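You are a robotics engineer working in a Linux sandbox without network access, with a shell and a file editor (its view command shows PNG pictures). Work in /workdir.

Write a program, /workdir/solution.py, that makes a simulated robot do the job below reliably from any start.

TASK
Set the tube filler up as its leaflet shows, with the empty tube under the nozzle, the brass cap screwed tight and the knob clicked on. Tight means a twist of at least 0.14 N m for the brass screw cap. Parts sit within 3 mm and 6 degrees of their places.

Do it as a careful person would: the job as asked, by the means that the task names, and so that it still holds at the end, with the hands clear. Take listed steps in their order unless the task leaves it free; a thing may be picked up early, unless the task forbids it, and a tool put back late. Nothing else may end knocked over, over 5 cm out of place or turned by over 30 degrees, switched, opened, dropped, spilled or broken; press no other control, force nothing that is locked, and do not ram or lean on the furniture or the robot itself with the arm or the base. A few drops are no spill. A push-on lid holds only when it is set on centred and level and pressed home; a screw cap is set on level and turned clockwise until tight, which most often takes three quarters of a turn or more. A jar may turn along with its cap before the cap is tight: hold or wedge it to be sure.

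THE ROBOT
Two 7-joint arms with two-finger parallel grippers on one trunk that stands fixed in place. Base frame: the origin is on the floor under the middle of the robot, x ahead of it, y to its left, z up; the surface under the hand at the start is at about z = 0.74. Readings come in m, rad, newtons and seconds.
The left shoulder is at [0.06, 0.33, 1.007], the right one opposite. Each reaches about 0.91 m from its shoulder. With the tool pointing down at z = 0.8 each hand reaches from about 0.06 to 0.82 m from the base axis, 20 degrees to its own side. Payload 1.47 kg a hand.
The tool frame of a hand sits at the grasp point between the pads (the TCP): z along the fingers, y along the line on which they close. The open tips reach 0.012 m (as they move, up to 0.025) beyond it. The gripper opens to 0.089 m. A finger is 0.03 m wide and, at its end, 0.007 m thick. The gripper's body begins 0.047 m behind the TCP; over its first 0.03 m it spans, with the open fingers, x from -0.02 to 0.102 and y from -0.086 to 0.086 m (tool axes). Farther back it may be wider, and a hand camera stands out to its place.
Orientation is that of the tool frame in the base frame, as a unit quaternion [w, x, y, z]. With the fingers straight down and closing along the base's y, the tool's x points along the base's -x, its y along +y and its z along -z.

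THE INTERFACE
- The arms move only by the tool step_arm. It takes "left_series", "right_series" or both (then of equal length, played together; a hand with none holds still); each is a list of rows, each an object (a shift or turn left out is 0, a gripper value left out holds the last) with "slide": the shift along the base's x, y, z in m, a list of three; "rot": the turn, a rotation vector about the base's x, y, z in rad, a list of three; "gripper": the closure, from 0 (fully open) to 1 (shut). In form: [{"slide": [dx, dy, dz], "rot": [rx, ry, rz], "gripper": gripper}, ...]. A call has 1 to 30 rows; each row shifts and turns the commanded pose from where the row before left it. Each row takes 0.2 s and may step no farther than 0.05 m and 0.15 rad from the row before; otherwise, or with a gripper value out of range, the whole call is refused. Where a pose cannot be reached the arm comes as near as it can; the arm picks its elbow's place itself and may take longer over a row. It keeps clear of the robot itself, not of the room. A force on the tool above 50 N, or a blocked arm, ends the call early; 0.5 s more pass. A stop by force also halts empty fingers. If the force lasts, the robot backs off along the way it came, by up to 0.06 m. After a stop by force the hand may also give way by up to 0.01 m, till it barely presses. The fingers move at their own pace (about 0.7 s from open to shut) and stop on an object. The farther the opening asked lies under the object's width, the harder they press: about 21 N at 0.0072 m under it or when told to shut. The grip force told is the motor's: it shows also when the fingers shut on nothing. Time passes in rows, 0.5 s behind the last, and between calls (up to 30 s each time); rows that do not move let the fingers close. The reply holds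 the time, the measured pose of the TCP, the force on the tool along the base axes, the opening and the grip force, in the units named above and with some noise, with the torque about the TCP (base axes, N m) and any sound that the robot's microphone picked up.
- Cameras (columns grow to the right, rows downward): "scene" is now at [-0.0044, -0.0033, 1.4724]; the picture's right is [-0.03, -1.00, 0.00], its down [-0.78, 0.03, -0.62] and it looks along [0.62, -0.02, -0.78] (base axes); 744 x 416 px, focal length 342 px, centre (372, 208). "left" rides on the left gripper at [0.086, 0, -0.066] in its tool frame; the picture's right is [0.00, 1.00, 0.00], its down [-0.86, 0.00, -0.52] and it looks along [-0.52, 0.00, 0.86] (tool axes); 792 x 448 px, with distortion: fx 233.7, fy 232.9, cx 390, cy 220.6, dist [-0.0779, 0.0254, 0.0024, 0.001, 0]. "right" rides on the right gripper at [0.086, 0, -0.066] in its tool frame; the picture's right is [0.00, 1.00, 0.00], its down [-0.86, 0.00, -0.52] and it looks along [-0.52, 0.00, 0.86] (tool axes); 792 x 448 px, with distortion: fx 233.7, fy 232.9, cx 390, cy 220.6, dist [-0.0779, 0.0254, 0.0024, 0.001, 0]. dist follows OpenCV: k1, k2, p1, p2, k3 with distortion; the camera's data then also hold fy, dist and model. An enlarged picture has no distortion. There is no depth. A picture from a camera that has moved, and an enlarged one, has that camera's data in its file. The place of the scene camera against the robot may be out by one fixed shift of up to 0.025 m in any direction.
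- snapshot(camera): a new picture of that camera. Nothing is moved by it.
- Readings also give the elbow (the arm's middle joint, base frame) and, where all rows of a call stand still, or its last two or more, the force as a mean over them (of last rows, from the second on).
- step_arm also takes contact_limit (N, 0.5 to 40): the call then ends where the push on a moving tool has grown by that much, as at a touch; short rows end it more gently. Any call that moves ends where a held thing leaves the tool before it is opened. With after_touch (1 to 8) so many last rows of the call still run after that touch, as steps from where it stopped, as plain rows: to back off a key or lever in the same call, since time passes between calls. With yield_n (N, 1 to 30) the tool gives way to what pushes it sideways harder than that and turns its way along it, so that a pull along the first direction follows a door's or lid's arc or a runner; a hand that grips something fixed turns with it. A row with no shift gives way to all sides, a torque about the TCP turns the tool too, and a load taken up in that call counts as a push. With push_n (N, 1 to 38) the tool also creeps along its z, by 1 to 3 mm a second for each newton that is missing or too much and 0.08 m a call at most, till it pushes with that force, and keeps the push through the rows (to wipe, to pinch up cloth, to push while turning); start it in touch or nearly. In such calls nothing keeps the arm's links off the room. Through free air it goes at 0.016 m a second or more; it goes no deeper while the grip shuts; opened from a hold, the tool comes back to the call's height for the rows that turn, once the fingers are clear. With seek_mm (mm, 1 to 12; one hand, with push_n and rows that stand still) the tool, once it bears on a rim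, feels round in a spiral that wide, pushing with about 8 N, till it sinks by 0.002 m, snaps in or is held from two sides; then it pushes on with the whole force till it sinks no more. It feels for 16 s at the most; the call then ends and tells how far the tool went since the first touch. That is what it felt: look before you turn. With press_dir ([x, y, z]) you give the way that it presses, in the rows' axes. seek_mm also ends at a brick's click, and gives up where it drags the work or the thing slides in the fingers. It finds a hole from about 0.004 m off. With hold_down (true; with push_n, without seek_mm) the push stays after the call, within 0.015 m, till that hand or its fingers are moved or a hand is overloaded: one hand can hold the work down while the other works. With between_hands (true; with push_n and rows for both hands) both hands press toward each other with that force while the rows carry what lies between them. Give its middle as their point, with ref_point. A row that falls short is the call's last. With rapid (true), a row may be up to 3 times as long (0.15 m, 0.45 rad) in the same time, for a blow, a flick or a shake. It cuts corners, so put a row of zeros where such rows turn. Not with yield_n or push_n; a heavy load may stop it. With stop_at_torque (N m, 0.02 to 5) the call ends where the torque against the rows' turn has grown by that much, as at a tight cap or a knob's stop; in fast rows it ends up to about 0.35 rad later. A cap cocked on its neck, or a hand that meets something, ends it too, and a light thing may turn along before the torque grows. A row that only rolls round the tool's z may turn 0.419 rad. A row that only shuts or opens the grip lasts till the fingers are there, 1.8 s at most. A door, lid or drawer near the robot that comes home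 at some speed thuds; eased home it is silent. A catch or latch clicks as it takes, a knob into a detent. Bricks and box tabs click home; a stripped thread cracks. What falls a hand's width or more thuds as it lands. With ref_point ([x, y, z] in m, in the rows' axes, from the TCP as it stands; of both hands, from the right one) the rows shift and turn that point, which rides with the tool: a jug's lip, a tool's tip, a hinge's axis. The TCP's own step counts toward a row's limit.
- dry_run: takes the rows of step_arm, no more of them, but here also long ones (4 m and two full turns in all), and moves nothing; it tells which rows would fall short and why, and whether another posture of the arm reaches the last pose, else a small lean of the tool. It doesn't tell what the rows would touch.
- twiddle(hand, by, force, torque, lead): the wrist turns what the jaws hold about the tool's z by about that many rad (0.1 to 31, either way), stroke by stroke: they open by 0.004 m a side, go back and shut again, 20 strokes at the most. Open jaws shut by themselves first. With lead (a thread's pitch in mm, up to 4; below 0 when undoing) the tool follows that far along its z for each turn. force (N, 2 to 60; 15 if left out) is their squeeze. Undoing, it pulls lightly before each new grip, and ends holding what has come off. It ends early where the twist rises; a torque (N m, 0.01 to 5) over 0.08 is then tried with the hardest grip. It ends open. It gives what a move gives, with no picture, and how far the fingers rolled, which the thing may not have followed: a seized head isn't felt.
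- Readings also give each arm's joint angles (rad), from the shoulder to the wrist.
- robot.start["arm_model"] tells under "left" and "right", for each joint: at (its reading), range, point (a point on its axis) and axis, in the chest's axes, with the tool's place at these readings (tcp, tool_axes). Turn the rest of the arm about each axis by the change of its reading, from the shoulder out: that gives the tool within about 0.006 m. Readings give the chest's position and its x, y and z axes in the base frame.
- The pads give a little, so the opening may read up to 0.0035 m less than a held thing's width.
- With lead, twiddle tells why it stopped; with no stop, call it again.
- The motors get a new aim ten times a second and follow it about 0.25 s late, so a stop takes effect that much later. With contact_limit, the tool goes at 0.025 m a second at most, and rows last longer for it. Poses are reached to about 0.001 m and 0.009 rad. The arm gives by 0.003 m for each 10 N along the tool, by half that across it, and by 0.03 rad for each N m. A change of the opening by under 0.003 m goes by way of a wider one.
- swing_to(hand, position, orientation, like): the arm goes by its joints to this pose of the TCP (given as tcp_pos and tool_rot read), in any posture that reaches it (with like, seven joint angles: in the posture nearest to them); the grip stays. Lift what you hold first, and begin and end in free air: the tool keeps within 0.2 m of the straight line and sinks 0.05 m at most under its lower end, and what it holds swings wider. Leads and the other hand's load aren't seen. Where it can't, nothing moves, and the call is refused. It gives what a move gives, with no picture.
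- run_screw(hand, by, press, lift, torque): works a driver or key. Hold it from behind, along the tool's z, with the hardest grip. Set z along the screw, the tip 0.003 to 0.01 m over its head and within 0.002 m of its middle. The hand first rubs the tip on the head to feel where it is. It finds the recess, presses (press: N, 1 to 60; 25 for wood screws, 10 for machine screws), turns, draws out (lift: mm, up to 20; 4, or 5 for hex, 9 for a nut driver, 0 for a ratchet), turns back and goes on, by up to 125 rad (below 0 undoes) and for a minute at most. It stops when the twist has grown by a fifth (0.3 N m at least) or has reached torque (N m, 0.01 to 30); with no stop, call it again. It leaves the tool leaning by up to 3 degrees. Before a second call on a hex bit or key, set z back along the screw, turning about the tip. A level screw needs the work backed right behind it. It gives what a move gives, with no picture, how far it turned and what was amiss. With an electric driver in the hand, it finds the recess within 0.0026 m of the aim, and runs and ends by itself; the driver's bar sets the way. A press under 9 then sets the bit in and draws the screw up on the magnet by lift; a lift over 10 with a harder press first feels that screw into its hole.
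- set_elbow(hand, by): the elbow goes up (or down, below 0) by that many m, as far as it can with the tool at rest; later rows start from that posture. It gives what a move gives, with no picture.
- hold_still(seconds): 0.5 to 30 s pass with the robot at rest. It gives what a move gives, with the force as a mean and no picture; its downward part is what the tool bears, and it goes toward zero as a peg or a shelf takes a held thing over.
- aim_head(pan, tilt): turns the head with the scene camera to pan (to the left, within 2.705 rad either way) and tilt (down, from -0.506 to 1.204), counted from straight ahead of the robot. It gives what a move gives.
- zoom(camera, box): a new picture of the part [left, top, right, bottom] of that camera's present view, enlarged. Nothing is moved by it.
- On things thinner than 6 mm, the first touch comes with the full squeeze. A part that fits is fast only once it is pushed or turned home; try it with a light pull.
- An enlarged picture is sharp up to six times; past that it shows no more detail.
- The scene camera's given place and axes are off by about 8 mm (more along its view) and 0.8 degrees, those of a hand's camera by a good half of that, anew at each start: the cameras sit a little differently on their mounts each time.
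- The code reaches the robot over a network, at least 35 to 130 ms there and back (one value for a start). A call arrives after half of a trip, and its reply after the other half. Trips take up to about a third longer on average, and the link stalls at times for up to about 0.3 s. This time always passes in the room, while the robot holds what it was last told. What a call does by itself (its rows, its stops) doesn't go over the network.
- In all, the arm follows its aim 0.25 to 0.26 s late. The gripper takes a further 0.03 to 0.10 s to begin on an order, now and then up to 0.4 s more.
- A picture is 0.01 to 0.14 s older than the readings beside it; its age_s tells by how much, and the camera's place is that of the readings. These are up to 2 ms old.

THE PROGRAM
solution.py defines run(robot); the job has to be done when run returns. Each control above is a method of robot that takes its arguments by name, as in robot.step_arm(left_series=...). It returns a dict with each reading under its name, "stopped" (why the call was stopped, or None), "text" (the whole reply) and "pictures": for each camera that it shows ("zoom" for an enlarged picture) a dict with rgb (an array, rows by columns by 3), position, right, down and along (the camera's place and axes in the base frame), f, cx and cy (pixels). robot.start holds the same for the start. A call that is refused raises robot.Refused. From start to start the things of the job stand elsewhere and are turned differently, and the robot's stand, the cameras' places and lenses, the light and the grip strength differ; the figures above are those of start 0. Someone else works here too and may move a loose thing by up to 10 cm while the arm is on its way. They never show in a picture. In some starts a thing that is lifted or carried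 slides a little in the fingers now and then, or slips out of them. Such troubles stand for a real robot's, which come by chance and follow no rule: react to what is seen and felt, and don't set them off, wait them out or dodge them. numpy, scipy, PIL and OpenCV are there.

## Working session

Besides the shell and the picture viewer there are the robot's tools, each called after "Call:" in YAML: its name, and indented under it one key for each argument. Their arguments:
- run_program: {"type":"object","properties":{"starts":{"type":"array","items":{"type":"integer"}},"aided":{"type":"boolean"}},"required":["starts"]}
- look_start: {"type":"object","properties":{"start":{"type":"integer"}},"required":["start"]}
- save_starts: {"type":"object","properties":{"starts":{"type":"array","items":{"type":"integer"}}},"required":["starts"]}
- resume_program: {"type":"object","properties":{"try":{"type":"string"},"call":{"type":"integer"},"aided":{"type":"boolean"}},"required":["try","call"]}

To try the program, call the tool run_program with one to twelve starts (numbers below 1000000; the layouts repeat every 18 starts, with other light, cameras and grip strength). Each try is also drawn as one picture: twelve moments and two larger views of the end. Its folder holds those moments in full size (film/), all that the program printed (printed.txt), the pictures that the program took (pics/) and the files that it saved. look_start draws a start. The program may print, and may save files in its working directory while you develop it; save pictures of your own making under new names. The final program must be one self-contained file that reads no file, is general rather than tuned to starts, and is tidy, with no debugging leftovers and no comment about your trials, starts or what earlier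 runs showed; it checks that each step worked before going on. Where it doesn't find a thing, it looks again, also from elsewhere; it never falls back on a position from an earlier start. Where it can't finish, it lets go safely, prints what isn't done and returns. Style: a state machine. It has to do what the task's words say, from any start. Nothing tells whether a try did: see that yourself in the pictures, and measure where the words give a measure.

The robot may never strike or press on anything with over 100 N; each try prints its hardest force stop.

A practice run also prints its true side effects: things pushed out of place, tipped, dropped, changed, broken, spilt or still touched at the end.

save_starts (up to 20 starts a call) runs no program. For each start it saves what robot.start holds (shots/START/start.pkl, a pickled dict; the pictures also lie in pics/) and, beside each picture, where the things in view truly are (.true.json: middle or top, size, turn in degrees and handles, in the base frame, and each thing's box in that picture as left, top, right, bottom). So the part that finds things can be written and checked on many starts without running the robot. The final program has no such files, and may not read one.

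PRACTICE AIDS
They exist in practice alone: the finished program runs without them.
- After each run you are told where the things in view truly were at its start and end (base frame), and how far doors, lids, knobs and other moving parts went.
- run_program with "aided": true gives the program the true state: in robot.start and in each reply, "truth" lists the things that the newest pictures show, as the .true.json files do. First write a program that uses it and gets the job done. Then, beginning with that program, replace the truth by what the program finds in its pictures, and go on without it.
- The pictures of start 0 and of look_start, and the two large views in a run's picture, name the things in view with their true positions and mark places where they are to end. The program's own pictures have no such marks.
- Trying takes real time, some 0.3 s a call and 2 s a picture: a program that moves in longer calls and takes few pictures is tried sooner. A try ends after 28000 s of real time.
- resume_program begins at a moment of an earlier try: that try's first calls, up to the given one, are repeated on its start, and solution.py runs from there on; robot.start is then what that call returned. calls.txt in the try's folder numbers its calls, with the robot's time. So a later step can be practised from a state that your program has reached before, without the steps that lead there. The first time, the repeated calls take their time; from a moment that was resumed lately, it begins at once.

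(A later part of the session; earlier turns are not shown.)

```bash
cd /workdir && cat src/d_plan.py
```

```text
# ---------------------------------------------------------------- planning

@dataclass
class Grasp:
    """held is the part's pose in the tool frame; opening is the gap between the fingers beforehand."""
    hand: str
    tool: tuple
    held: tuple
    opening: float
    merit: float
    kind: tuple = ()


def holding(part, yaw, pitch, bite, aside=0.0):
    """The tool's pose in the part's frame; yaw and pitch count from a grip straight from above."""
    R = spin(yaw) @ turn([0, pitch, 0]) @ DOWN
    return UP * part.grip - R @ [aside, 0, finger_reach(part.width) - bite], R


def backed_off(tool):
    return shifted(tool, -tool[1][:, 2] * 0.05 + UP * 0.02)


def lean_cost(lean):
    return 14 * abs(lean) + 8 * lean ** 2


def posture_cost(q):
    return 4 * max(abs(q[6]) - 2.2, 0) + 4 * max(abs(q[4]) - 2.2, 0) + 5 * max(1.0 - q[3], 0) + 8 * max(0.6 - q[5], 0)


class Room:
    """Where the things stand, and how much room that leaves for a hand."""

    def __init__(self, body):
        self.body = body
        self.where = {}
        self.table = TABLE_Z
        self.clutter = np.zeros((0, 3))

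    def seat(self, part):
        return shifted(self.where[BASE], UP * part.seat)

    def blockers(self, without=None):
        return [(thing.solids, pose) for thing, pose in self.where.items() if thing is not without]

    def cloud(self, without=None, near=None):
        points = np.vstack([self.clutter] + [placed(thing.skin, pose) for thing, pose in self.where.items()
                                             if thing is not without])
        return points if near is None else points[np.linalg.norm(points - near, axis=1) < 0.36]

    def above_table(self, tool, gap):
        """How far the finger tips, and the rest of the hand, are from the table."""
        return [(np.vstack([b.corners for b in blocks]) @ tool[1][2]).min() + tool[0][2] - self.table
                for blocks in (fingers(gap), HAND_BODY + CAMERA_BODY)]

    def clearance(self, cloud, tool, gap, hand=None, joints=None):
        """The least distance of the hand from the cloud, up to 3 cm; -1 where it would meet the table."""
        tips, rest = self.above_table(tool, gap)
        if tips < 1.2 * MM or rest < 8 * MM:
            return -1
        x, y, z = tool[1].T @ (cloud - tool[0]).T
        near = (x > -0.09) & (x < 0.15) & (abs(y) < 0.12) & (z < 0.06)
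        x, y, z, least = x[near], abs(y[near]), z[near], 0.03
        for block in fingers(gap)[:4] + HAND_BODY + CAMERA_BODY:
            low, high = block.low - least, block.high + least
            near = (z > low[2]) & (z < high[2]) & (x > low[0]) & (x < high[0]) & (y > low[1]) & (y < high[1])
            if near.any():
                least = min(least, block.distance(np.stack([x[near], y[near], z[near]], 1)).min())
        for centre in self.body.arms[hand].forearm(joints) if hand else ():
            high = cloud[cloud[:, 2] > centre[2] - 0.09]
            least = min(least, centre[2] - self.table - 0.07, np.linalg.norm(high - centre, axis=1).min(initial=1) - 0.06)
        return least

    def passage(self, path, gap, cloud, load):
        """The least clearance of the hand and its load (part, held) along a path."""
        least = 0.03
        for t in np.linspace(0, 1, paces(path, 0.02, 0.2) + 1):
            tool = path(t)
            least = min(least, self.clearance(cloud, tool, gap))
            if load:
                pose = compose(tool, load[1])
                least = min(least, load[0].box.distance(placed(cloud, invert(pose))).min(initial=1),
                            load[0].lowest(pose) - self.table)
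        return least

    def raised(self, hand, pose, q, level):
        """The pose lifted to a level and drawn back as far as the reach asks, with its joint angles."""
        arm = self.body.arms[hand]
        back = unit((arm.shoulder - pose[0]) * (1, 1, 0))
        for by in np.arange(0, 0.2, 0.015):
            high = shifted(pose, UP * max(level - pose[0][2], 0) + back * by)
            joints = arm.solve_near(high, q)
            if joints is not None:
                return high, joints
        return pose, q

    def way(self, hand, goal, load=None):
        """Paths that lead straight up, across by the joints, and straight down to the goal."""
        arm, start, gap = self.body.arms[hand], self.body.pose(hand), self.body.gap(hand)
        cloud, q_goal = self.cloud(), arm.solve(goal)
        if q_goal is None:
            raise Trouble(f"the aim is out of the {hand} hand's reach")
        at_ends = min(self.passage(line(end, end), gap, cloud, load) for end in (start, goal))
        best = -1, None
        for level in np.arange(max(start[0][2], goal[0][2]), 1.22, 0.03):
            up, q_up = self.raised(hand, start, self.body.joints(hand), level)
            down, q_down = self.raised(hand, goal, q_goal, level)
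            paths = [line(start, up), lambda t, a=q_up, b=q_down: arm.chain(a + (b - a) * t)[0], line(down, goal)]
            rise, cross, sink = (self.passage(path, gap, cloud, load) for path in paths)
            room = min(cross, min(rise, sink) + max(0.015, 0.025 - at_ends))
            if room > best[0] + 2 * MM:
                best = room, paths
            if room > 0.022:
                break
        if best[0] < 0.012:
            raise Trouble(f"there is no clear way for the {hand} hand")
        return best[1]

    def vantage(self, hand, target, distance, yaw, lean=0.0):
        """A tool pose whose camera faces the target, leaning outward as far as the reach asks; or None."""
        arm, cloud = self.body.arms[hand], self.cloud()
        outward = np.cross(unit((target - arm.shoulder) * (1, 1, 0)), UP)
        for farther, more in product((0, 0.03, 0.06, 0.1, 0.15), (0, 0.15, 0.3, 0.45, 0.6)):
            R = turn(outward * (lean + more)) @ spin(yaw) @ DOWN
            tool = target - R @ (HAND_CAMERA[1][:, 2] * (distance + farther) + HAND_CAMERA[0]), R
            q = arm.solve(tool)
            if q is not None and self.clearance(cloud, tool, FULL_GAP, hand, q) > 0.02:
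                return tool
        return None

    def outlooks(self, points, distance, without=None):
        """(hand, tool pose) for looking at these points, the nearest and least hidden views first."""
        target, found = points.mean(0), []
        for hand, yaw in product(SIDE, np.arange(0, 2 * np.pi, np.pi / 4)):
            tool = self.vantage(hand, target, distance, yaw)
            if tool is not None:
                eye = compose(tool, HAND_CAMERA)[0]
                behind = np.any([hidden(points, eye, *blocker, 0) for blocker in self.blockers(without)], axis=0)
                cost = behind.mean() + 3 * length(eye - target) + 0.2 * length(tool[0] - self.body.arms[hand].shoulder)
                found.append((cost, hand, tool))
        return [f[1:] for f in sorted(found, key=lambda f: f[0])]

    def approach(self, hand, part, relative, cloud):
        """The grasp at this tool pose in the part's frame, if the hand gets there."""
        arm, tool = self.body.arms[hand], compose(self.where[part], relative)
        over = backed_off(tool)
        if self.above_table(tool, part.width)[0] < 1.2 * MM:
            return None
        options = [(min(self.clearance(cloud, between(tool, over, t), part.width + spare) for t in (0, 0.3, 0.6, 1)),
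                    spare) for spare in (0.018, 0.009)]
        room, spare = max(options, key=lambda o: min(o[0], 0.012) + 0.25 * o[1])
        q = arm.solve(tool) if room > 1.5 * MM else None
        high = None if q is None else arm.solve(over)
        if high is None or np.abs(high - q).max() > 0.9 or self.clearance(cloud, tool, part.width, hand, q) < MM:
            return None
        merit = ((min(room, 0.012) + 0.25 * spare) / MM - lean_cost(angle_between(tool[1][:, 2], -UP))
                 - posture_cost(q) - posture_cost(high) - 0.5 * abs(abs(q[6]) - 1.4)
                 - 3 * length(tool[0] - arm.shoulder))
        return Grasp(hand, tool, invert(relative), part.width + spare, merit)

    def grasps(self, part, lean):
        """The grasps of the part where it is that lean by so much (above 0: the camera is on the high side)."""
        pose = self.where[part]
        cloud, up, tilt = self.cloud(part, pose[0]), pose[1][2], tilt_of(pose)
        first = np.arctan2(up[1], up[0]) if np.sin(tilt) > 0.02 else -yaw_of(pose[1])
        for yaw in first + np.arange(0, 2 * np.pi, np.pi / 12) if part.round else (np.pi / 2, -np.pi / 2):
            if part.round and abs(np.sin(yaw - first) * np.sin(tilt)) > 0.55:
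                continue
            pitch = wrap(np.arctan2(np.sin(tilt) * np.cos(yaw - first), np.cos(tilt)) + lean)
            asides = (0, 8 * MM, -8 * MM) if abs(np.sin(pitch)) + abs(lean) > 0.1 else (0,)
            for hand in SIDE:
                if self.body.arms[hand].solve(compose(pose, holding(part, yaw, pitch, 0))) is None:
                    continue
                for bite, aside in product(part.bites, asides):
                    relative = holding(part, yaw, pitch, bite, aside)
                    palm = HAND_BODY[0].distance(placed(part.skin, invert(relative))).min()
                    grasp = self.approach(hand, part, relative, cloud) if palm > 4 * MM else None
                    if grasp:
                        grasp.merit += 0.9 * bite / MM - 0.15 * abs(aside) / MM
                        grasp.kind = hand, round(pitch, 2), bite, aside, 0 if part.round else yaw
                        yield grasp

    def placing(self, hand, part, held, goal, drop, any_turn):
        """The best (merit, pose of the part) for lowering it by drop onto the goal; or None."""
        arm, cloud = self.body.arms[hand], self.cloud(part, goal[0])
        across = compose(goal, invert(held))[1][:, 1]
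        square = yaw_of(self.where[BASE][1]) - np.arctan2(across[1], across[0]) if any_turn else 0
        middle, best = part.middle(goal), None
        for angle in square + np.arange(0, 2 * np.pi, np.pi / 12 if any_turn else np.pi):
            pose = middle + spin(angle) @ (goal[0] - middle), spin(angle) @ goal[1]
            tool = compose(pose, invert(held))
            room = min(self.clearance(cloud, tool, part.width) + 0.5 * MM,
                       self.clearance(cloud, tool, part.width + 0.012))
            q = arm.solve(tool) if room > 1.2 * MM else None
            high = None if q is None else arm.solve(shifted(tool, UP * drop))
            if high is None or np.abs(high - q).max() > 0.9:
                continue
            room = min(room, self.clearance(cloud, shifted(tool, UP * drop / 2), part.width + 0.012),
                       self.clearance(cloud, backed_off(tool), part.width + 0.012, hand, q))
            merit = (min(room, 0.008) / MM - lean_cost(angle_between(tool[1][:, 2], -UP)) - posture_cost(q)
                     - posture_cost(high) - 0.4 * abs(q[6] - self.body.joints(hand)[6]))
            if room > 1.2 * MM and (best is None or merit > best[0]):
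                best = merit, pose
        return best

    def fitting(self, hand, part, held):
        """The best (merit, pose of the part) for fitting it as it is held; or None."""
        if angle_between(held[1][:, 2], -UP) > 1.3:
            return None
        return self.placing(hand, part, held, self.seat(part), part.entry - part.seat + 0.016, part.round)

    def staging(self, hand, part, held, tilts):
        """The best (merit, pose of the part) for resting it on a free spot, at the least of these tilts; or None."""
        spots = lattice((0.38, 0.58), (-0.3, 0.45), 0.04)
        cloud = self.cloud(part)[::3, :2]
        free = np.array([np.linalg.norm(cloud - spot[:2], axis=1).min() for spot in spots])
        appeal = np.minimum(free, 0.14) - 0.3 * np.linalg.norm(spots - (0.46, 0.12 * SIDE[hand], 0), axis=1)
        hinge = unit(held[1][1] * (1, 1, 0))
        for tilt in tilts:
            found = []
            for i, sign in product(np.argsort(-appeal)[:9:4], (1, -1) if np.sin(tilt) > 0.1 else (1,)):
                goal = shifted(part.resting(turn(hinge * sign * tilt), self.table), spots[i])
                tool = compose(goal, invert(held))
                if free[i] > part.radius + 0.04 and tool[1][2, 2] < -0.15:
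                    found.append(self.placing(hand, part, held, goal, 0.03, True))
            if any(found):
                merit, pose = max(filter(None, found), key=lambda f: f[0])
                return merit - 40 * tilt, pose
        return None

    def plan(self, part, failed):
        """The best grasp for fitting the part, else for resting it more upright or more in the open; or None.

        failed lists the tool's rotations in grasps that did not work."""
        tilt = tilt_of(self.where[part])
        tilts = part.rests[part.rests < tilt + 0.9]
        leans = sorted(np.r_[-0.55, np.arange(-0.45, 1.4, 0.15)].round(2), key=abs)
        grasps = lru_cache(lambda lean: sorted(self.grasps(part, lean), key=lambda g: -g.merit))
        for onward, slack in ((lambda g: self.fitting(g.hand, part, g.held), 0.16 + tilt / 2),
                              (lambda g: self.staging(g.hand, part, g.held, tilts), 0.16 + tilt)):
            best, outcomes, limit = (-np.inf, None), {}, np.inf
            for lean in leans:
                if abs(lean) > limit or best[0] > 17 + 0.9 * part.bites[0] / MM:
                    break
                for grasp in grasps(lean):
                    merit = grasp.merit - 6 * sum(max(1 - length(rotvec(grasp.tool[1].T @ R)), 0) for R in failed)
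                    if merit + 8 > best[0] and grasp.kind not in outcomes:
                        outcomes[grasp.kind] = onward(grasp)
                    if outcomes.get(grasp.kind) and merit + outcomes[grasp.kind][0] > best[0]:
                        best, limit = (merit + outcomes[grasp.kind][0], grasp), min(limit, abs(lean) + slack)
            if best[1]:
                return best[1]
        return None

    def cap_grasps(self):
        """The best pair of grasps: a nearly level one to hold the barrel, and one from above to turn the cap."""
        yaws, pairs = np.arange(0, 2 * np.pi, np.pi / 12), []
        for holder, turner in (("left", "right"), ("right", "left")):
            near = self.cloud(BARREL, self.where[BARREL][0])
            holds = [self.approach(holder, BARREL, holding(BARREL, yaw, 0.1 - np.pi / 2, 15 * MM, -6 * MM), near)
                     for yaw in yaws]
            holds = [g for g in holds if g and g.tool[1][0, 2] > -0.1 and g.tool[1][1, 2] * SIDE[holder] < -0.3]
            near = self.cloud(CAP, self.where[CAP][0])
            turns = [self.approach(turner, CAP, holding(CAP, yaw, 0, CAP.bites[0]), near) for yaw in yaws]
            if holds and any(turns):
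                pairs.append([max(filter(None, grasps), key=lambda g: g.merit) for grasps in (holds, turns)])
        return max(pairs, key=lambda pair: pair[0].merit + pair[1].merit, default=None)
```

```bash
cd /workdir && cat src/e_job.py
```

```text
# ---------------------------------------------------------------- the job

SEEN = 0.38
MAX_SETBACKS = 10


def parked(hand):
    return np.array([0.28, 0.52 * SIDE[hand], 1.02]), spin(SIDE[hand] * np.pi / 2) @ DOWN


class Job:
    """The state machine. Each state is a method that returns the next state, or None at the end."""

    def __init__(self, robot):
        self.body = Body(robot)
        self.room = Room(self.body)
        self.calibrations = {}
        self.fitted = []
        self.fallen = set()
        self.cap_tight = False
        self.part = None
        self.grasp = None
        self.goal = None
        self.failed_grasps = []
        self.false_leads = []
        self.setbacks = Counter()

    def run(self):
        state = self.find_base
        while state:
            try:
                state = state()
            except Trouble as trouble:
                print(f"{state.__name__}: {trouble}")
                self.setbacks[self.part] += 1
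                state = self.recover if self.setbacks[self.part] < MAX_SETBACKS else self.give_up

    # ---- states: getting ready

    def find_base(self):
        for hand in SIDE:
            self.body.swing(hand, parked(hand))
        for pan, tilt in ((0, 0.92), (0.35, 0.92), (-0.35, 0.92), (0, 0.7), (0, 1.1)):
            self.body.aim_head(pan, tilt)
            view = self.overview()
            found = search(view, BASE, BASE.stances(TABLE_Z, [0]), WORK_AREA, keep=2)
            if found and found[0][0] > 0.35:
                self.room.where[BASE] = found[0][1]
                self.locate(view, [RACK, *PARTS])
                return self.calibrate
        raise Trouble("the filler's base is not to be seen")

    def calibrate(self):
        """Finds how the cameras sit on their mounts, from pictures of the base."""
        body, room = self.body, self.room
        for hand in SIDE:
            if hand not in self.calibrations:
                self.calibrations[hand] = self.calibrate_hand(hand)
                self.park(hand)
        x, y, z, yaw = np.mean(list(self.calibrations.values()), axis=0)
        base = room.where[BASE] = np.array([x, y, z]), spin(yaw)
        room.table = z
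        view = self.overview()
        found = search(view, BASE, [(UP * z, base[1])], around(base[0], 0.07), keep=1)
        if not found or found[0][0] < 0.3:
            raise Trouble("the head camera does not show the base")
        body.mounts["scene"][:3] += (base[0] - found[0][1][0]) @ view.R
        view.remount(body.mounts["scene"])
        self.locate(view, [RACK, *PARTS])
        room.clutter = clutter(view, room.where, room.table)
        return self.choose

    # ---- states: finding and taking a part

    def choose(self):
        """Takes up the leaflet's next step."""
        if CAP in self.fitted and not self.cap_tight:
            return self.tighten
        part = next((p for p in PARTS if p not in self.fitted), None)
        if part is not self.part:
            self.part, self.failed_grasps, self.false_leads = part, [], []
        return self.survey if part else self.finish

    def survey(self):
        """Looks whether the loose things still stand where they stood."""
        view = self.overview()
        moved = [thing for thing in (RACK, *PARTS) if thing not in self.fitted and thing not in self.fallen
                 and thing is not TUBE and not self.still_there(view, thing)]
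        self.locate(view, moved)
        return self.examine if self.part in self.room.where else self.look_for

    def look_for(self):
        """Searches for the part, however it lies: with the head camera, then from close by all over the bench."""
        body, room, part = self.body, self.room, self.part
        self.fallen.add(part)
        room.where.pop(part, None)
        self.park_both()
        if self.spot(self.overview(), WORK_AREA, 0.3):
            return self.examine
        x, y, _ = room.where[BASE][0]
        for spot in [(x + 0.1, y), (x, y), (x, y + 0.2), (x, y - 0.2), (x + 0.17, y + 0.2), (x + 0.17, y - 0.2),
                     *product((0.38,), (0, 0.25, -0.25)), (x, y + 0.42), (x, y - 0.4)]:
            points = lattice(*around(spot, 0.1), 0.05) + UP * room.table
            for hand, tool in room.outlooks(points, 0.26)[:1]:
                self.go(hand, tool)
                if self.spot(body.look(hand, points, 0.05), around(spot, 0.14), SEEN):
                    return self.examine
        self.false_leads = []
        self.setbacks[part] += 3
        raise Trouble(f"the {part.name} is nowhere to be seen")

    def examine(self):
        """Looks at the part from close by, from above the planned grasp if there is one."""
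        body, room, part = self.body, self.room, self.part
        believed = room.where[part]
        grasp = room.plan(part, self.failed_grasps)
        views = [(grasp.hand, backed_off(grasp.tool))] if grasp else []
        if not grasp or part in self.fallen:
            views = room.outlooks(placed(part.skin[::25], believed), 0.17, part)[:2]
        for hand, tool in views:
            if grasp:
                body.grip(hand, grasp.opening)
            self.go(hand, tool)
            pose = self.recognise(body.look(hand, placed(part.skin[::7], believed), 0.025), believed)
            if pose:
                break
        else:
            del room.where[part]
            if part in self.fallen:
                self.false_leads.append(part.middle(believed))
            elif part is not TUBE:
                self.park_both()
                self.locate(self.overview(), [part])
                if part in room.where and length(room.where[part][0] - believed[0]) > 0.015:
                    return self.examine
            return self.look_for
        room.where[part] = pose
        if part is not KNOB and self.in_place(pose):
            return self.accept
        if grasp and length(pose[0] - believed[0]) < 0.012 and length(pose[1] - believed[1]) < 0.1:
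            grasp = room.approach(grasp.hand, part, invert(grasp.held), room.cloud(part, pose[0]))
        else:
            grasp = None
        self.grasp = grasp or room.plan(part, self.failed_grasps)
        if not self.grasp:
            room.clutter = room.clutter[np.linalg.norm(room.clutter - pose[0], axis=1) > 0.06]
            raise Trouble(f"there is no way to grasp the {part.name}")
        return self.take

    def take(self):
        body, room, part, grasp = self.body, self.room, self.part, self.grasp
        self.failed_grasps.append(grasp.tool[1])
        self.reach_round(part, grasp)
        body.grip(grasp.hand, part.width - SQUEEZE)
        body.rest()
        if not body.grips(grasp.hand, part):
            raise Trouble(f"the fingers did not close on the {part.name}")
        tool = body.pose(grasp.hand)
        pose = room.where.pop(part)
        grasp.held = shifted(compose(invert(tool), pose), 0)
        grasp.held[0][1] -= placed(UP * part.grip, grasp.held)[1]
        body.carried[grasp.hand] = part
        self.fallen.add(part)
        on_filler = length((pose[0] - room.where[BASE][0])[:2]) < 0.015
        rise = max(room.table + part.entry + 0.01 - pose[0][2], 0.01) if on_filler else 0.04
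        if body.feel(grasp.hand, room.raised(grasp.hand, tool, body.joints(grasp.hand), tool[0][2] + rise)[0], 15):
            raise Trouble(f"the {part.name} does not come free")
        self.failed_grasps.pop()
        return self.carry

    # ---- states: fitting a part

    def carry(self):
        """Brings the part over its place, and looks how it sits in the fingers."""
        body, room, part, grasp = self.body, self.room, self.part, self.grasp
        for _ in range(3):
            fitting = room.fitting(grasp.hand, part, grasp.held)
            if not fitting:
                return self.put_aside
            over = shifted(fitting[1], UP * (part.entry - part.seat + 0.016))
            self.go(grasp.hand, compose(over, invert(grasp.held)))
            before = grasp.held
            self.goal = shifted(fitting[1], self.sight())
            if length(grasp.held[1] - before[1]) < 0.08:
                return self.insert
        raise Trouble(f"the {part.name} keeps turning in the fingers")

    def insert(self):
        """Lowers the part till it rests in its place, feeling for the opening where it does not go in."""
        body, part, grasp = self.body, self.part, self.grasp
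        hand = grasp.hand
        body.heard = ""
        for attempt in range(3):
            body.move(hand, self.tool_at(part.entry - part.seat + 0.003), within=0.3 * MM, step=0.005)
            if self.lower():
                return self.press_on if part is KNOB else self.release
            body.rows(hand, [{}] * 10, push_n=8, seek_mm=2 + attempt, press_dir=[0, 0, -1])
            if self.lower():
                return self.press_on if part is KNOB else self.release
            body.feel(hand, self.tool_at(part.entry - part.seat + 0.012), 15)
            self.goal = shifted((self.room.seat(part)[0], self.goal[1]), self.sight())
        self.failed_grasps.append(grasp.tool[1])
        raise Trouble(f"the {part.name} does not go into its place")

    def press_on(self):
        """Makes sure of the knob: by its click, or else by the piston coming along on a light pull."""
        body, hand = self.body, self.grasp.hand
        for force in (8, 16, 25):
            if "snap" in body.heard or "click" in body.heard:
                return self.release
            body.rows(hand, [{}] * 8, push_n=force, press_dir=[0, 0, -1])
            body.feel(hand, self.tool_at(0.008), 10)
            fast = body.weight(hand) > 0.7
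            if self.lower() and fast:
                return self.release
        raise Trouble("the knob does not click on")

    def release(self):
        """Lets go, and looks whether the part stays in its place."""
        body, room, part, hand = self.body, self.room, self.part, self.grasp.hand
        room.where[part] = self.goal
        self.let_go(hand)
        view = body.look(hand, placed(part.skin[::7], self.goal), 0.02)
        others = room.blockers(part)
        pose = settle(view, part, self.goal, [2 * MM] * 3 + [0.02, 0.02, 0.02 * (not part.round)], 2 * MM, others)
        if score(view, part, pose, others) > 0.25 and self.in_place(pose):
            return self.accept
        return self.examine

    def accept(self):
        self.room.where[self.part] = self.room.seat(self.part)
        self.fitted.append(self.part)
        self.park_both()
        return self.choose

    def put_aside(self):
        """Rests the part on a free spot, as upright as this grasp allows, to take it anew."""
        body, room, part, grasp = self.body, self.room, self.part, self.grasp
        staging = room.staging(grasp.hand, part, grasp.held, part.rests)
        if not staging:
            raise Trouble(f"there is no spot to rest the {part.name}")
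        goal = staging[1]
        self.go(grasp.hand, compose(shifted(goal, UP * 0.03), invert(grasp.held)))
        self.sight()
        tool = compose(goal, invert(grasp.held))
        body.feel(grasp.hand, shifted(tool, -UP * 0.01), 3)
        room.where[part] = compose(body.pose(grasp.hand), grasp.held)
        self.let_go(grasp.hand)
        self.setbacks[part] += 1
        return self.examine if self.setbacks[part] < MAX_SETBACKS else self.give_up

    def tighten(self):
        """Screws the cap tight while the other hand keeps the barrel from turning along."""
        body, room = self.body, self.room
        self.part = CAP
        pair = room.cap_grasps()
        if not pair:
            raise Trouble("the hands cannot both get at the barrel and the cap")
        hold, screw = pair
        self.reach_round(BARREL, hold, look=False)
        body.grip(hold.hand, BARREL.width - SQUEEZE)
        body.rest()
        if not body.grips(hold.hand, BARREL):
            raise Trouble("the fingers did not close on the barrel")
        self.reach_round(CAP, screw)
        stops = 0
        for _ in range(7):
            reply = body.call("twiddle", hand=screw.hand, by=5.0, force=20, torque=CAP_TORQUE, lead=THREAD_PITCH_MM)
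            stops = stops + 1 if "torque asked" in (reply["stopped"] or "") else 0
            if stops == 2:
                break
        view = body.look(screw.hand, placed(CAP.skin[::7], room.where[CAP]), 0.012)
        lowered = shifted(room.where[BASE], UP * (CAP_TIGHT + CAP.seat) / 2)
        room.where[CAP] = settle(view, CAP, lowered, [MM, MM, 3 * MM, 0, 0, 0], 3 * MM, room.blockers(CAP))
        down = room.where[CAP][0][2] - room.table < CAP_TIGHT + 1.6 * MM
        if stops == 2 and not down:
            body.call("twiddle", hand=screw.hand, by=-2.0, force=30, lead=-THREAD_PITCH_MM)
        for hand in (screw.hand, hold.hand):
            self.let_go(hand)
            self.park(hand)
        if stops < 2 or not down:
            raise Trouble("the cap did not come tight on its seat")
        self.cap_tight = True
        return self.choose

    # ---- states: ending

    def recover(self):
        """Gets the hands empty and clear, to go on from there."""
        if self.body.carried:
            if self.setbacks[self.part] < MAX_SETBACKS - 2:
                return self.put_aside
            self.set_down()
        if BASE not in self.room.where:
            return self.find_base
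        for hand in sorted(SIDE, key=lambda h: self.body.pose(h)[1][2, 2]):
            if self.body.miss(hand, parked(hand)) > 0.02:
                self.let_go(hand)
                self.park(hand)
        return self.choose if self.part else self.calibrate

    def give_up(self):
        for hand in sorted(SIDE, key=lambda h: self.body.pose(h)[1][2, 2]):
            try:
                if hand in self.body.carried:
                    self.set_down()
                if self.body.miss(hand, parked(hand)) > 0.02:
                    self.let_go(hand)
                    self.park(hand)
            except Trouble as trouble:
                print(f"clearing the {hand} hand: {trouble}")
        undone = [f"fitting the {part.name}" for part in PARTS if part not in self.fitted]
        print("Not done:", ", ".join(undone + ["tightening the cap"] * (not self.cap_tight)))

    def finish(self):
        print("Done: all parts are fitted, the cap is tight and the knob is clicked on.")

    # ---- seeing things

    def overview(self):
        return self.body.look("scene", list(product((0.25, 0.88), (-0.42, 0.48), (TABLE_Z, TABLE_Z + 0.06))))

    def calibrate_hand(self, hand):
        """Sets the hand camera's mount from three views; returns the base's x, y, z and yaw."""
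        body, room = self.body, self.room
        views, sightings = [], []
        for yaw, lean in ((0.3, 0), (1.9, 0.3), (3.1, 0), (1.1, 0.15), (2.5, 0.15), (-0.6, 0)):
            base = room.where[BASE]
            tool = room.vantage(hand, base[0] + UP * 0.04, 0.225, SIDE[hand] * yaw, lean) if len(views) < 3 else None
            if tool is None:
                continue
            self.go(hand, tool)
            view = body.look(hand, placed(BASE.skin[::20], base), 0.012 if views or self.calibrations else 0.04)
            stances = [(UP * TABLE_Z, base[1] @ spin(a)) for a in (-0.06, 0, 0.06)]
            for _, pose in search(view, BASE, stances, around(base[0], 0.05), keep=1):
                pose = settle(view, BASE, pose, [3 * MM] * 3 + [0.01] * 3, 3 * MM)
                if score(view, BASE, pose) > SEEN:
                    views.append(view)
                    sightings.append(pose[0])
                    room.where[BASE] = pose[0] * (1, 1, 0) + UP * TABLE_Z, spin(yaw_of(pose[1]))
        if len(views) < 3:
            raise Trouble(f"the {hand} camera shows too little of the base")
        rows = np.vstack([np.c_[-view.R, np.eye(3)] for view in views] + [np.diag([0.2, 0.2, 0.2, 0, 0, 0.3])])
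        rough = np.linalg.lstsq(rows, np.r_[np.ravel(sightings), np.zeros(5), 0.3 * TABLE_Z], rcond=None)[0]

        def scene(x):
            for view in views:
                view.remount(x[:6])
            return [(view, BASE, (x[6:9], spin(x[9])), ()) for view in views]

        x = fit(scene, np.r_[rough[:3], 0, 0, 0, rough[3:], yaw_of(room.where[BASE][1])],
                [3 * MM] * 3 + [0.01] * 3 + [3 * MM, 3 * MM, 0.3 * MM, 0.02], [8, 6, 5, 4, 3, 3, 2, 2, 1.5, 1.5])
        if min(score(*item) for item in scene(x)) < SEEN:
            raise Trouble(f"the {hand} camera's views of the base do not agree")
        body.mounts[hand] = x[:6]
        room.where[BASE] = x[6:9], spin(x[9])
        return x[6:]

    @staticmethod
    def overlap(a, pose_a, b, pose_b):
        """Whether two things would be in each other."""
        inner = placed(placed(a.core, pose_a), invert(pose_b))
        return np.mean(np.any([solid.inside(inner, 3 * MM) for solid in b.solids], axis=0)) > 0.3

    def clashes(self, thing, pose, others):
        return any(self.overlap(thing, pose, *other) or self.overlap(*other, thing, pose) for other in others)

    def locate(self, view, things):
        """Finds these things standing upright, so that no two claim the same spot."""
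        room = self.room
        for thing in things:
            room.where.pop(thing, None)
        options, standing = {}, list(room.where.items())
        for thing in things:
            if thing is not TUBE:
                stances = thing.stances(room.table + YOKE_STAND * (thing is YOKE), [0])
                found = search(view, thing, stances, WORK_AREA, blockers=room.blockers())
                options[thing] = [f for f in found if f[0] > SEEN and not self.clashes(thing, f[1], standing)]
        best = 0, {}
        for order in (list(options), list(options)[::-1], sorted(options, key=lambda t: -sum(
                f[0] for f in options[t][:1]))):
            total, chosen = 0, {}
            for thing in order:
                for fit_score, pose in options[thing]:
                    if not self.clashes(thing, pose, chosen.items()):
                        total, chosen[thing] = total + fit_score, pose
                        break
            best = max(best, (total, chosen), key=lambda b: b[0])
        room.where.update(best[1])
        if RACK in best[1] and TUBE not in self.fallen:
            room.where[TUBE] = compose(room.where[RACK], TUBE_IN_RACK)

    def still_there(self, view, thing):
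        """Whether the picture shows the thing where it stood, or cannot tell."""
        if thing not in self.room.where:
            return False
        pose, others = self.room.where[thing], self.room.blockers(thing)
        if view.blocked(placed(thing.skin[::15], pose), others).mean() > 0.4:
            return True
        return scores(view, thing, pose, lattice(*around((0, 0), 9 * MM), MM), MM, others).max() > 0.33

    def spot(self, view, area, least):
        """Notes the likeliest place of the part in this picture, however it lies; tells whether there is one."""
        room, part = self.room, self.part
        others = room.blockers()
        found = search(view, part, part.stances(room.table, {0, *part.rests}), area, keep=8, blockers=others)
        for level in (12 * MM, YOKE.seat + YOKE.height)[:1 + (YOKE in self.fitted)]:
            found += search(view, part, part.stances(room.table + level, {0, *part.rests}),
                            around(room.where[BASE][0], 0.08), keep=2, blockers=others)
        found = [f for f in found if not self.clashes(part, f[1], room.where.items())]
        seat = room.seat(part)
        found.append((scores(view, part, seat, lattice(*around((0, 0), 3 * MM), MM), MM, others).max() + 0.1, seat))
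        found = [f for f in found if f[0] > least
                 and all(length(part.middle(f[1]) - lead) > 0.015 for lead in self.false_leads)]
        if found:
            room.where[part] = max(found, key=lambda f: f[0])[1]
        return bool(found)

    def recognise(self, view, believed):
        """The part's pose from a close view, or None if it is not there."""
        room, part = self.room, self.part
        others, middle = room.blockers(part), part.middle(believed)
        level = part.lowest(believed)
        trials = [[part.resting(believed[1], level)]]
        trials.append(part.stances(level, {0, 0.4 * part.round, *part.rests}))
        if level > room.table + 0.006:
            trials.append(part.stances(room.table, {0, *part.rests}))
        found = []
        for stances in trials:
            for _, pose in search(view, part, stances, around(middle, 0.03), 3, 2 * MM, others):
                free = settle(view, part, pose, [3 * MM] * 3 + [0.15, 0.15, 0.15], 3 * MM, others)
                found += [(score(view, part, p, others), p) for p in (self.squared(view, free, others),)
                          if not self.clashes(part, p, [o for o in room.where.items() if o[0] not in (part, RACK)])
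                          or self.in_place(p)]
            if part not in self.fallen and max((f[0] for f in found), default=0) > 0.52:
                break
        top = max((f[0] for f in found), default=0)
        if top < SEEN:
            return None
        poses = [p for s, p in found if s > 0.8 * top]
        if part in self.fallen and part.round:
            poses += [compose(p, (UP * part.height, turn([np.pi, 0, 0]))) for p in poses if part in (SOCKET, BARREL, CAP)]
        return max(poses, key=lambda p: evidence(view, part, p, others))

    def squared(self, view, pose, others):
        """The pose set exactly on the resting tilt and the level that it is close to, if there are such."""
        part, axis = self.part, pose[1][:, 2]
        tilt = min((0, *part.rests), key=lambda t: abs(t - tilt_of(pose)))
        if abs(tilt - tilt_of(pose)) > 0.07:
            return pose
        if part.round:
            yaw = np.arctan2(axis[1], axis[0]) if np.sin(tilt) > 0.1 else yaw_of(self.room.where[BASE][1])
        else:
            yaw = yaw_of(pose[1])
        R = spin(yaw) @ turn([0, tilt, 0])
        pose = part.middle(pose) - R[:, 2] * part.height / 2, R
        levels = self.room.table + np.array([0, YOKE_STAND, TUBE_IN_RACK[0][2] * (part is TUBE)])
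        drop = min(levels - part.lowest(pose), key=abs)
        level = abs(drop) < 2 * MM
        turns = not part.round or np.sin(tilt) > 0.1
        return settle(view, part, shifted(pose, UP * drop * level),
                      [2 * MM, 2 * MM, 2 * MM * (not level), 0, 0, 0.05 * turns], 1.5 * MM, others)

    def in_place(self, pose):
        seat = self.room.seat(self.part)
        askew = 0 if self.part.round else abs(np.sin(yaw_of(pose[1]) - yaw_of(seat[1])))
        return length(pose[0] - seat[0]) < 2.6 * MM and max(tilt_of(pose), askew) < 0.07

    def sight(self):
        """Measures how the part sits in the fingers; returns where the filler shows, off its known place."""
        body, room, part, grasp = self.body, self.room, self.part, self.grasp
        body.rest()
        tool = body.pose(grasp.hand)
        pose, seat = compose(tool, grasp.held), room.seat(part)
        at_filler = length((pose[0] - seat[0])[:2]) < 0.02
        points = [placed(part.skin[::7], pose)] + [seat[0] + lattice(*around((0, 0), 0.025), 0.05)] * at_filler
        view = body.look(grasp.hand, np.vstack(points), 0.012)
        others = room.blockers()
        slides = lattice(*around((0, 0), 0.015), 1.5 * MM)[:, [0, 2, 1]] @ tool[1].T
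        pinch, best = placed(UP * part.grip, pose), (-1, pose)
        for angle in sorted(np.arange(-1.2, 1.21, 0.12), key=abs):
            R = turn(tool[1][:, 1] * angle)
            turned = pinch + R @ (pose[0] - pinch), R @ pose[1]
            rough = scores(view, part, turned, slides, 1.5 * MM, others) - 3 * np.linalg.norm(slides, axis=1)
            for start in (shifted(turned, slides[rough.argmax()]), turned)[:1 + (best[0] < 0)]:
                fine = settle(view, part, start, [3 * MM, 0.7 * MM, 3 * MM, 0.005, 0.03, 0.005], 2 * MM, others, tool[1])
                best = max(best, (score(view, part, fine, others) - 0.1 * abs(angle), fine), key=lambda b: b[0])
            if best[0] > SEEN and abs(angle) < 0.01:
                break
        if best[0] > 0.25:
            pose = best[1]
            grasp.held = compose(invert(tool), pose)
        if not at_filler:
            return np.zeros(3)
        stack = [BASE, *self.fitted]
        behind = [(part.solids, pose)]
        return fit(lambda x: [(view, thing, shifted(room.where[thing], x), behind + room.blockers(thing))
                              for thing in stack], np.zeros(3), [0.7 * MM] * 3, [6, 4, 3, 2, 1.5]) * (1, 1, 0)

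    # ---- moving things

    def go(self, hand, tool):
        """Takes the hand to a pose, with the other one out of the way unless it holds the barrel."""
        body = self.body
        for other in SIDE:
            if other != hand and body.readings[other + "_grasp_force"] < 2:
                self.park(other)
        load = (body.carried[hand], self.grasp.held) if hand in body.carried else None
        if body.miss(hand, tool) < 0.015:
            body.move(hand, tool)
        else:
            body.travel(hand, self.room.way(hand, tool, load))

    def park(self, hand):
        body = self.body
        if body.miss(hand, parked(hand)) > 0.02:
            body.travel(hand, self.room.way(hand, parked(hand)))
            if np.abs(body.joints(hand) - body.arms[hand].solve(parked(hand))).max() > 0.25:
                body.swing(hand, parked(hand))

    def park_both(self):
        for hand in SIDE:
            self.park(hand)

    def reach_round(self, part, grasp, look=True):
        """Brings the open fingers round the part, and centres them on it as seen from there."""
        body, room, hand = self.body, self.room, grasp.hand
        if abs(body.gap(hand) - grasp.opening) > 2 * MM:
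            body.grip(hand, grasp.opening)
        self.go(hand, backed_off(grasp.tool))
        if body.feel(hand, between(grasp.tool, backed_off(grasp.tool), 0.4), 4) or body.feel(hand, grasp.tool, 4):
            raise Trouble(f"something is in the way at the {part.name}")
        if look:
            before, others = room.where[part], room.blockers(part)
            view = body.look(hand, placed(part.skin[::7], before), 0.01)
            turns = not part.round or np.sin(tilt_of(before)) > 0.1
            pose = settle(view, part, before, [2 * MM, 2 * MM, 0, 0, 0, 0.03 * turns], 2 * MM, others)
            if score(view, part, pose, others) < 0.25:
                raise Trouble(f"the {part.name} is not between the fingers")
            room.where[part] = pose
            grasp.tool = compose(pose, invert(grasp.held))
        if body.miss(hand, grasp.tool) > 0.6 * MM:
            body.feel(hand, grasp.tool, 4)

    def tool_at(self, height):
        """The tool's pose that holds the part so high above its place."""
        return compose(shifted(self.goal, UP * height), invert(self.grasp.held))

    def height(self):
        """How high the held part is above its place."""
        return compose(self.body.pose(self.grasp.hand), self.grasp.held)[0][2] - self.goal[0][2]

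    def lower(self):
        """Lowers the part for as long as it goes on sinking; tells whether it then rests in its place."""
        limit = 5
        for _ in range(10):
            before = self.height()
            aim = before - 0.025 if before > 0.03 else -0.008
            touched = self.body.feel(self.grasp.hand, self.tool_at(aim), limit)
            if self.height() < -4 * MM:
                return False
            if touched and self.height() < 1.3 * MM:
                return True
            if touched and self.height() > before - 0.7 * MM:
                break
            limit = 7 if touched else limit
        self.sight()
        return abs(self.height()) < 1.6 * MM

    def let_go(self, hand):
        """Opens the fingers and draws them back."""
        body = self.body
        if body.readings[hand + "_grasp_force"] > 2 or hand in body.carried:
            body.grip(hand, min(body.gap(hand) + 0.012, FULL_GAP))
        tool = body.pose(hand)
        body.expect_free(hand, body.glide(hand, backed_off(tool), 0.01))

    def set_down(self):
        """Lowers what is held straight down till it touches, and lets go of it."""
        (hand, part), = self.body.carried.items()
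        tool = self.body.pose(hand)
        self.body.feel(hand, shifted(tool, UP * (self.room.table - tool[0][2])), 4)
        self.room.where[part] = compose(self.body.pose(hand), self.grasp.held)
        self.let_go(hand)


def run(robot):
    Job(robot).run()
```

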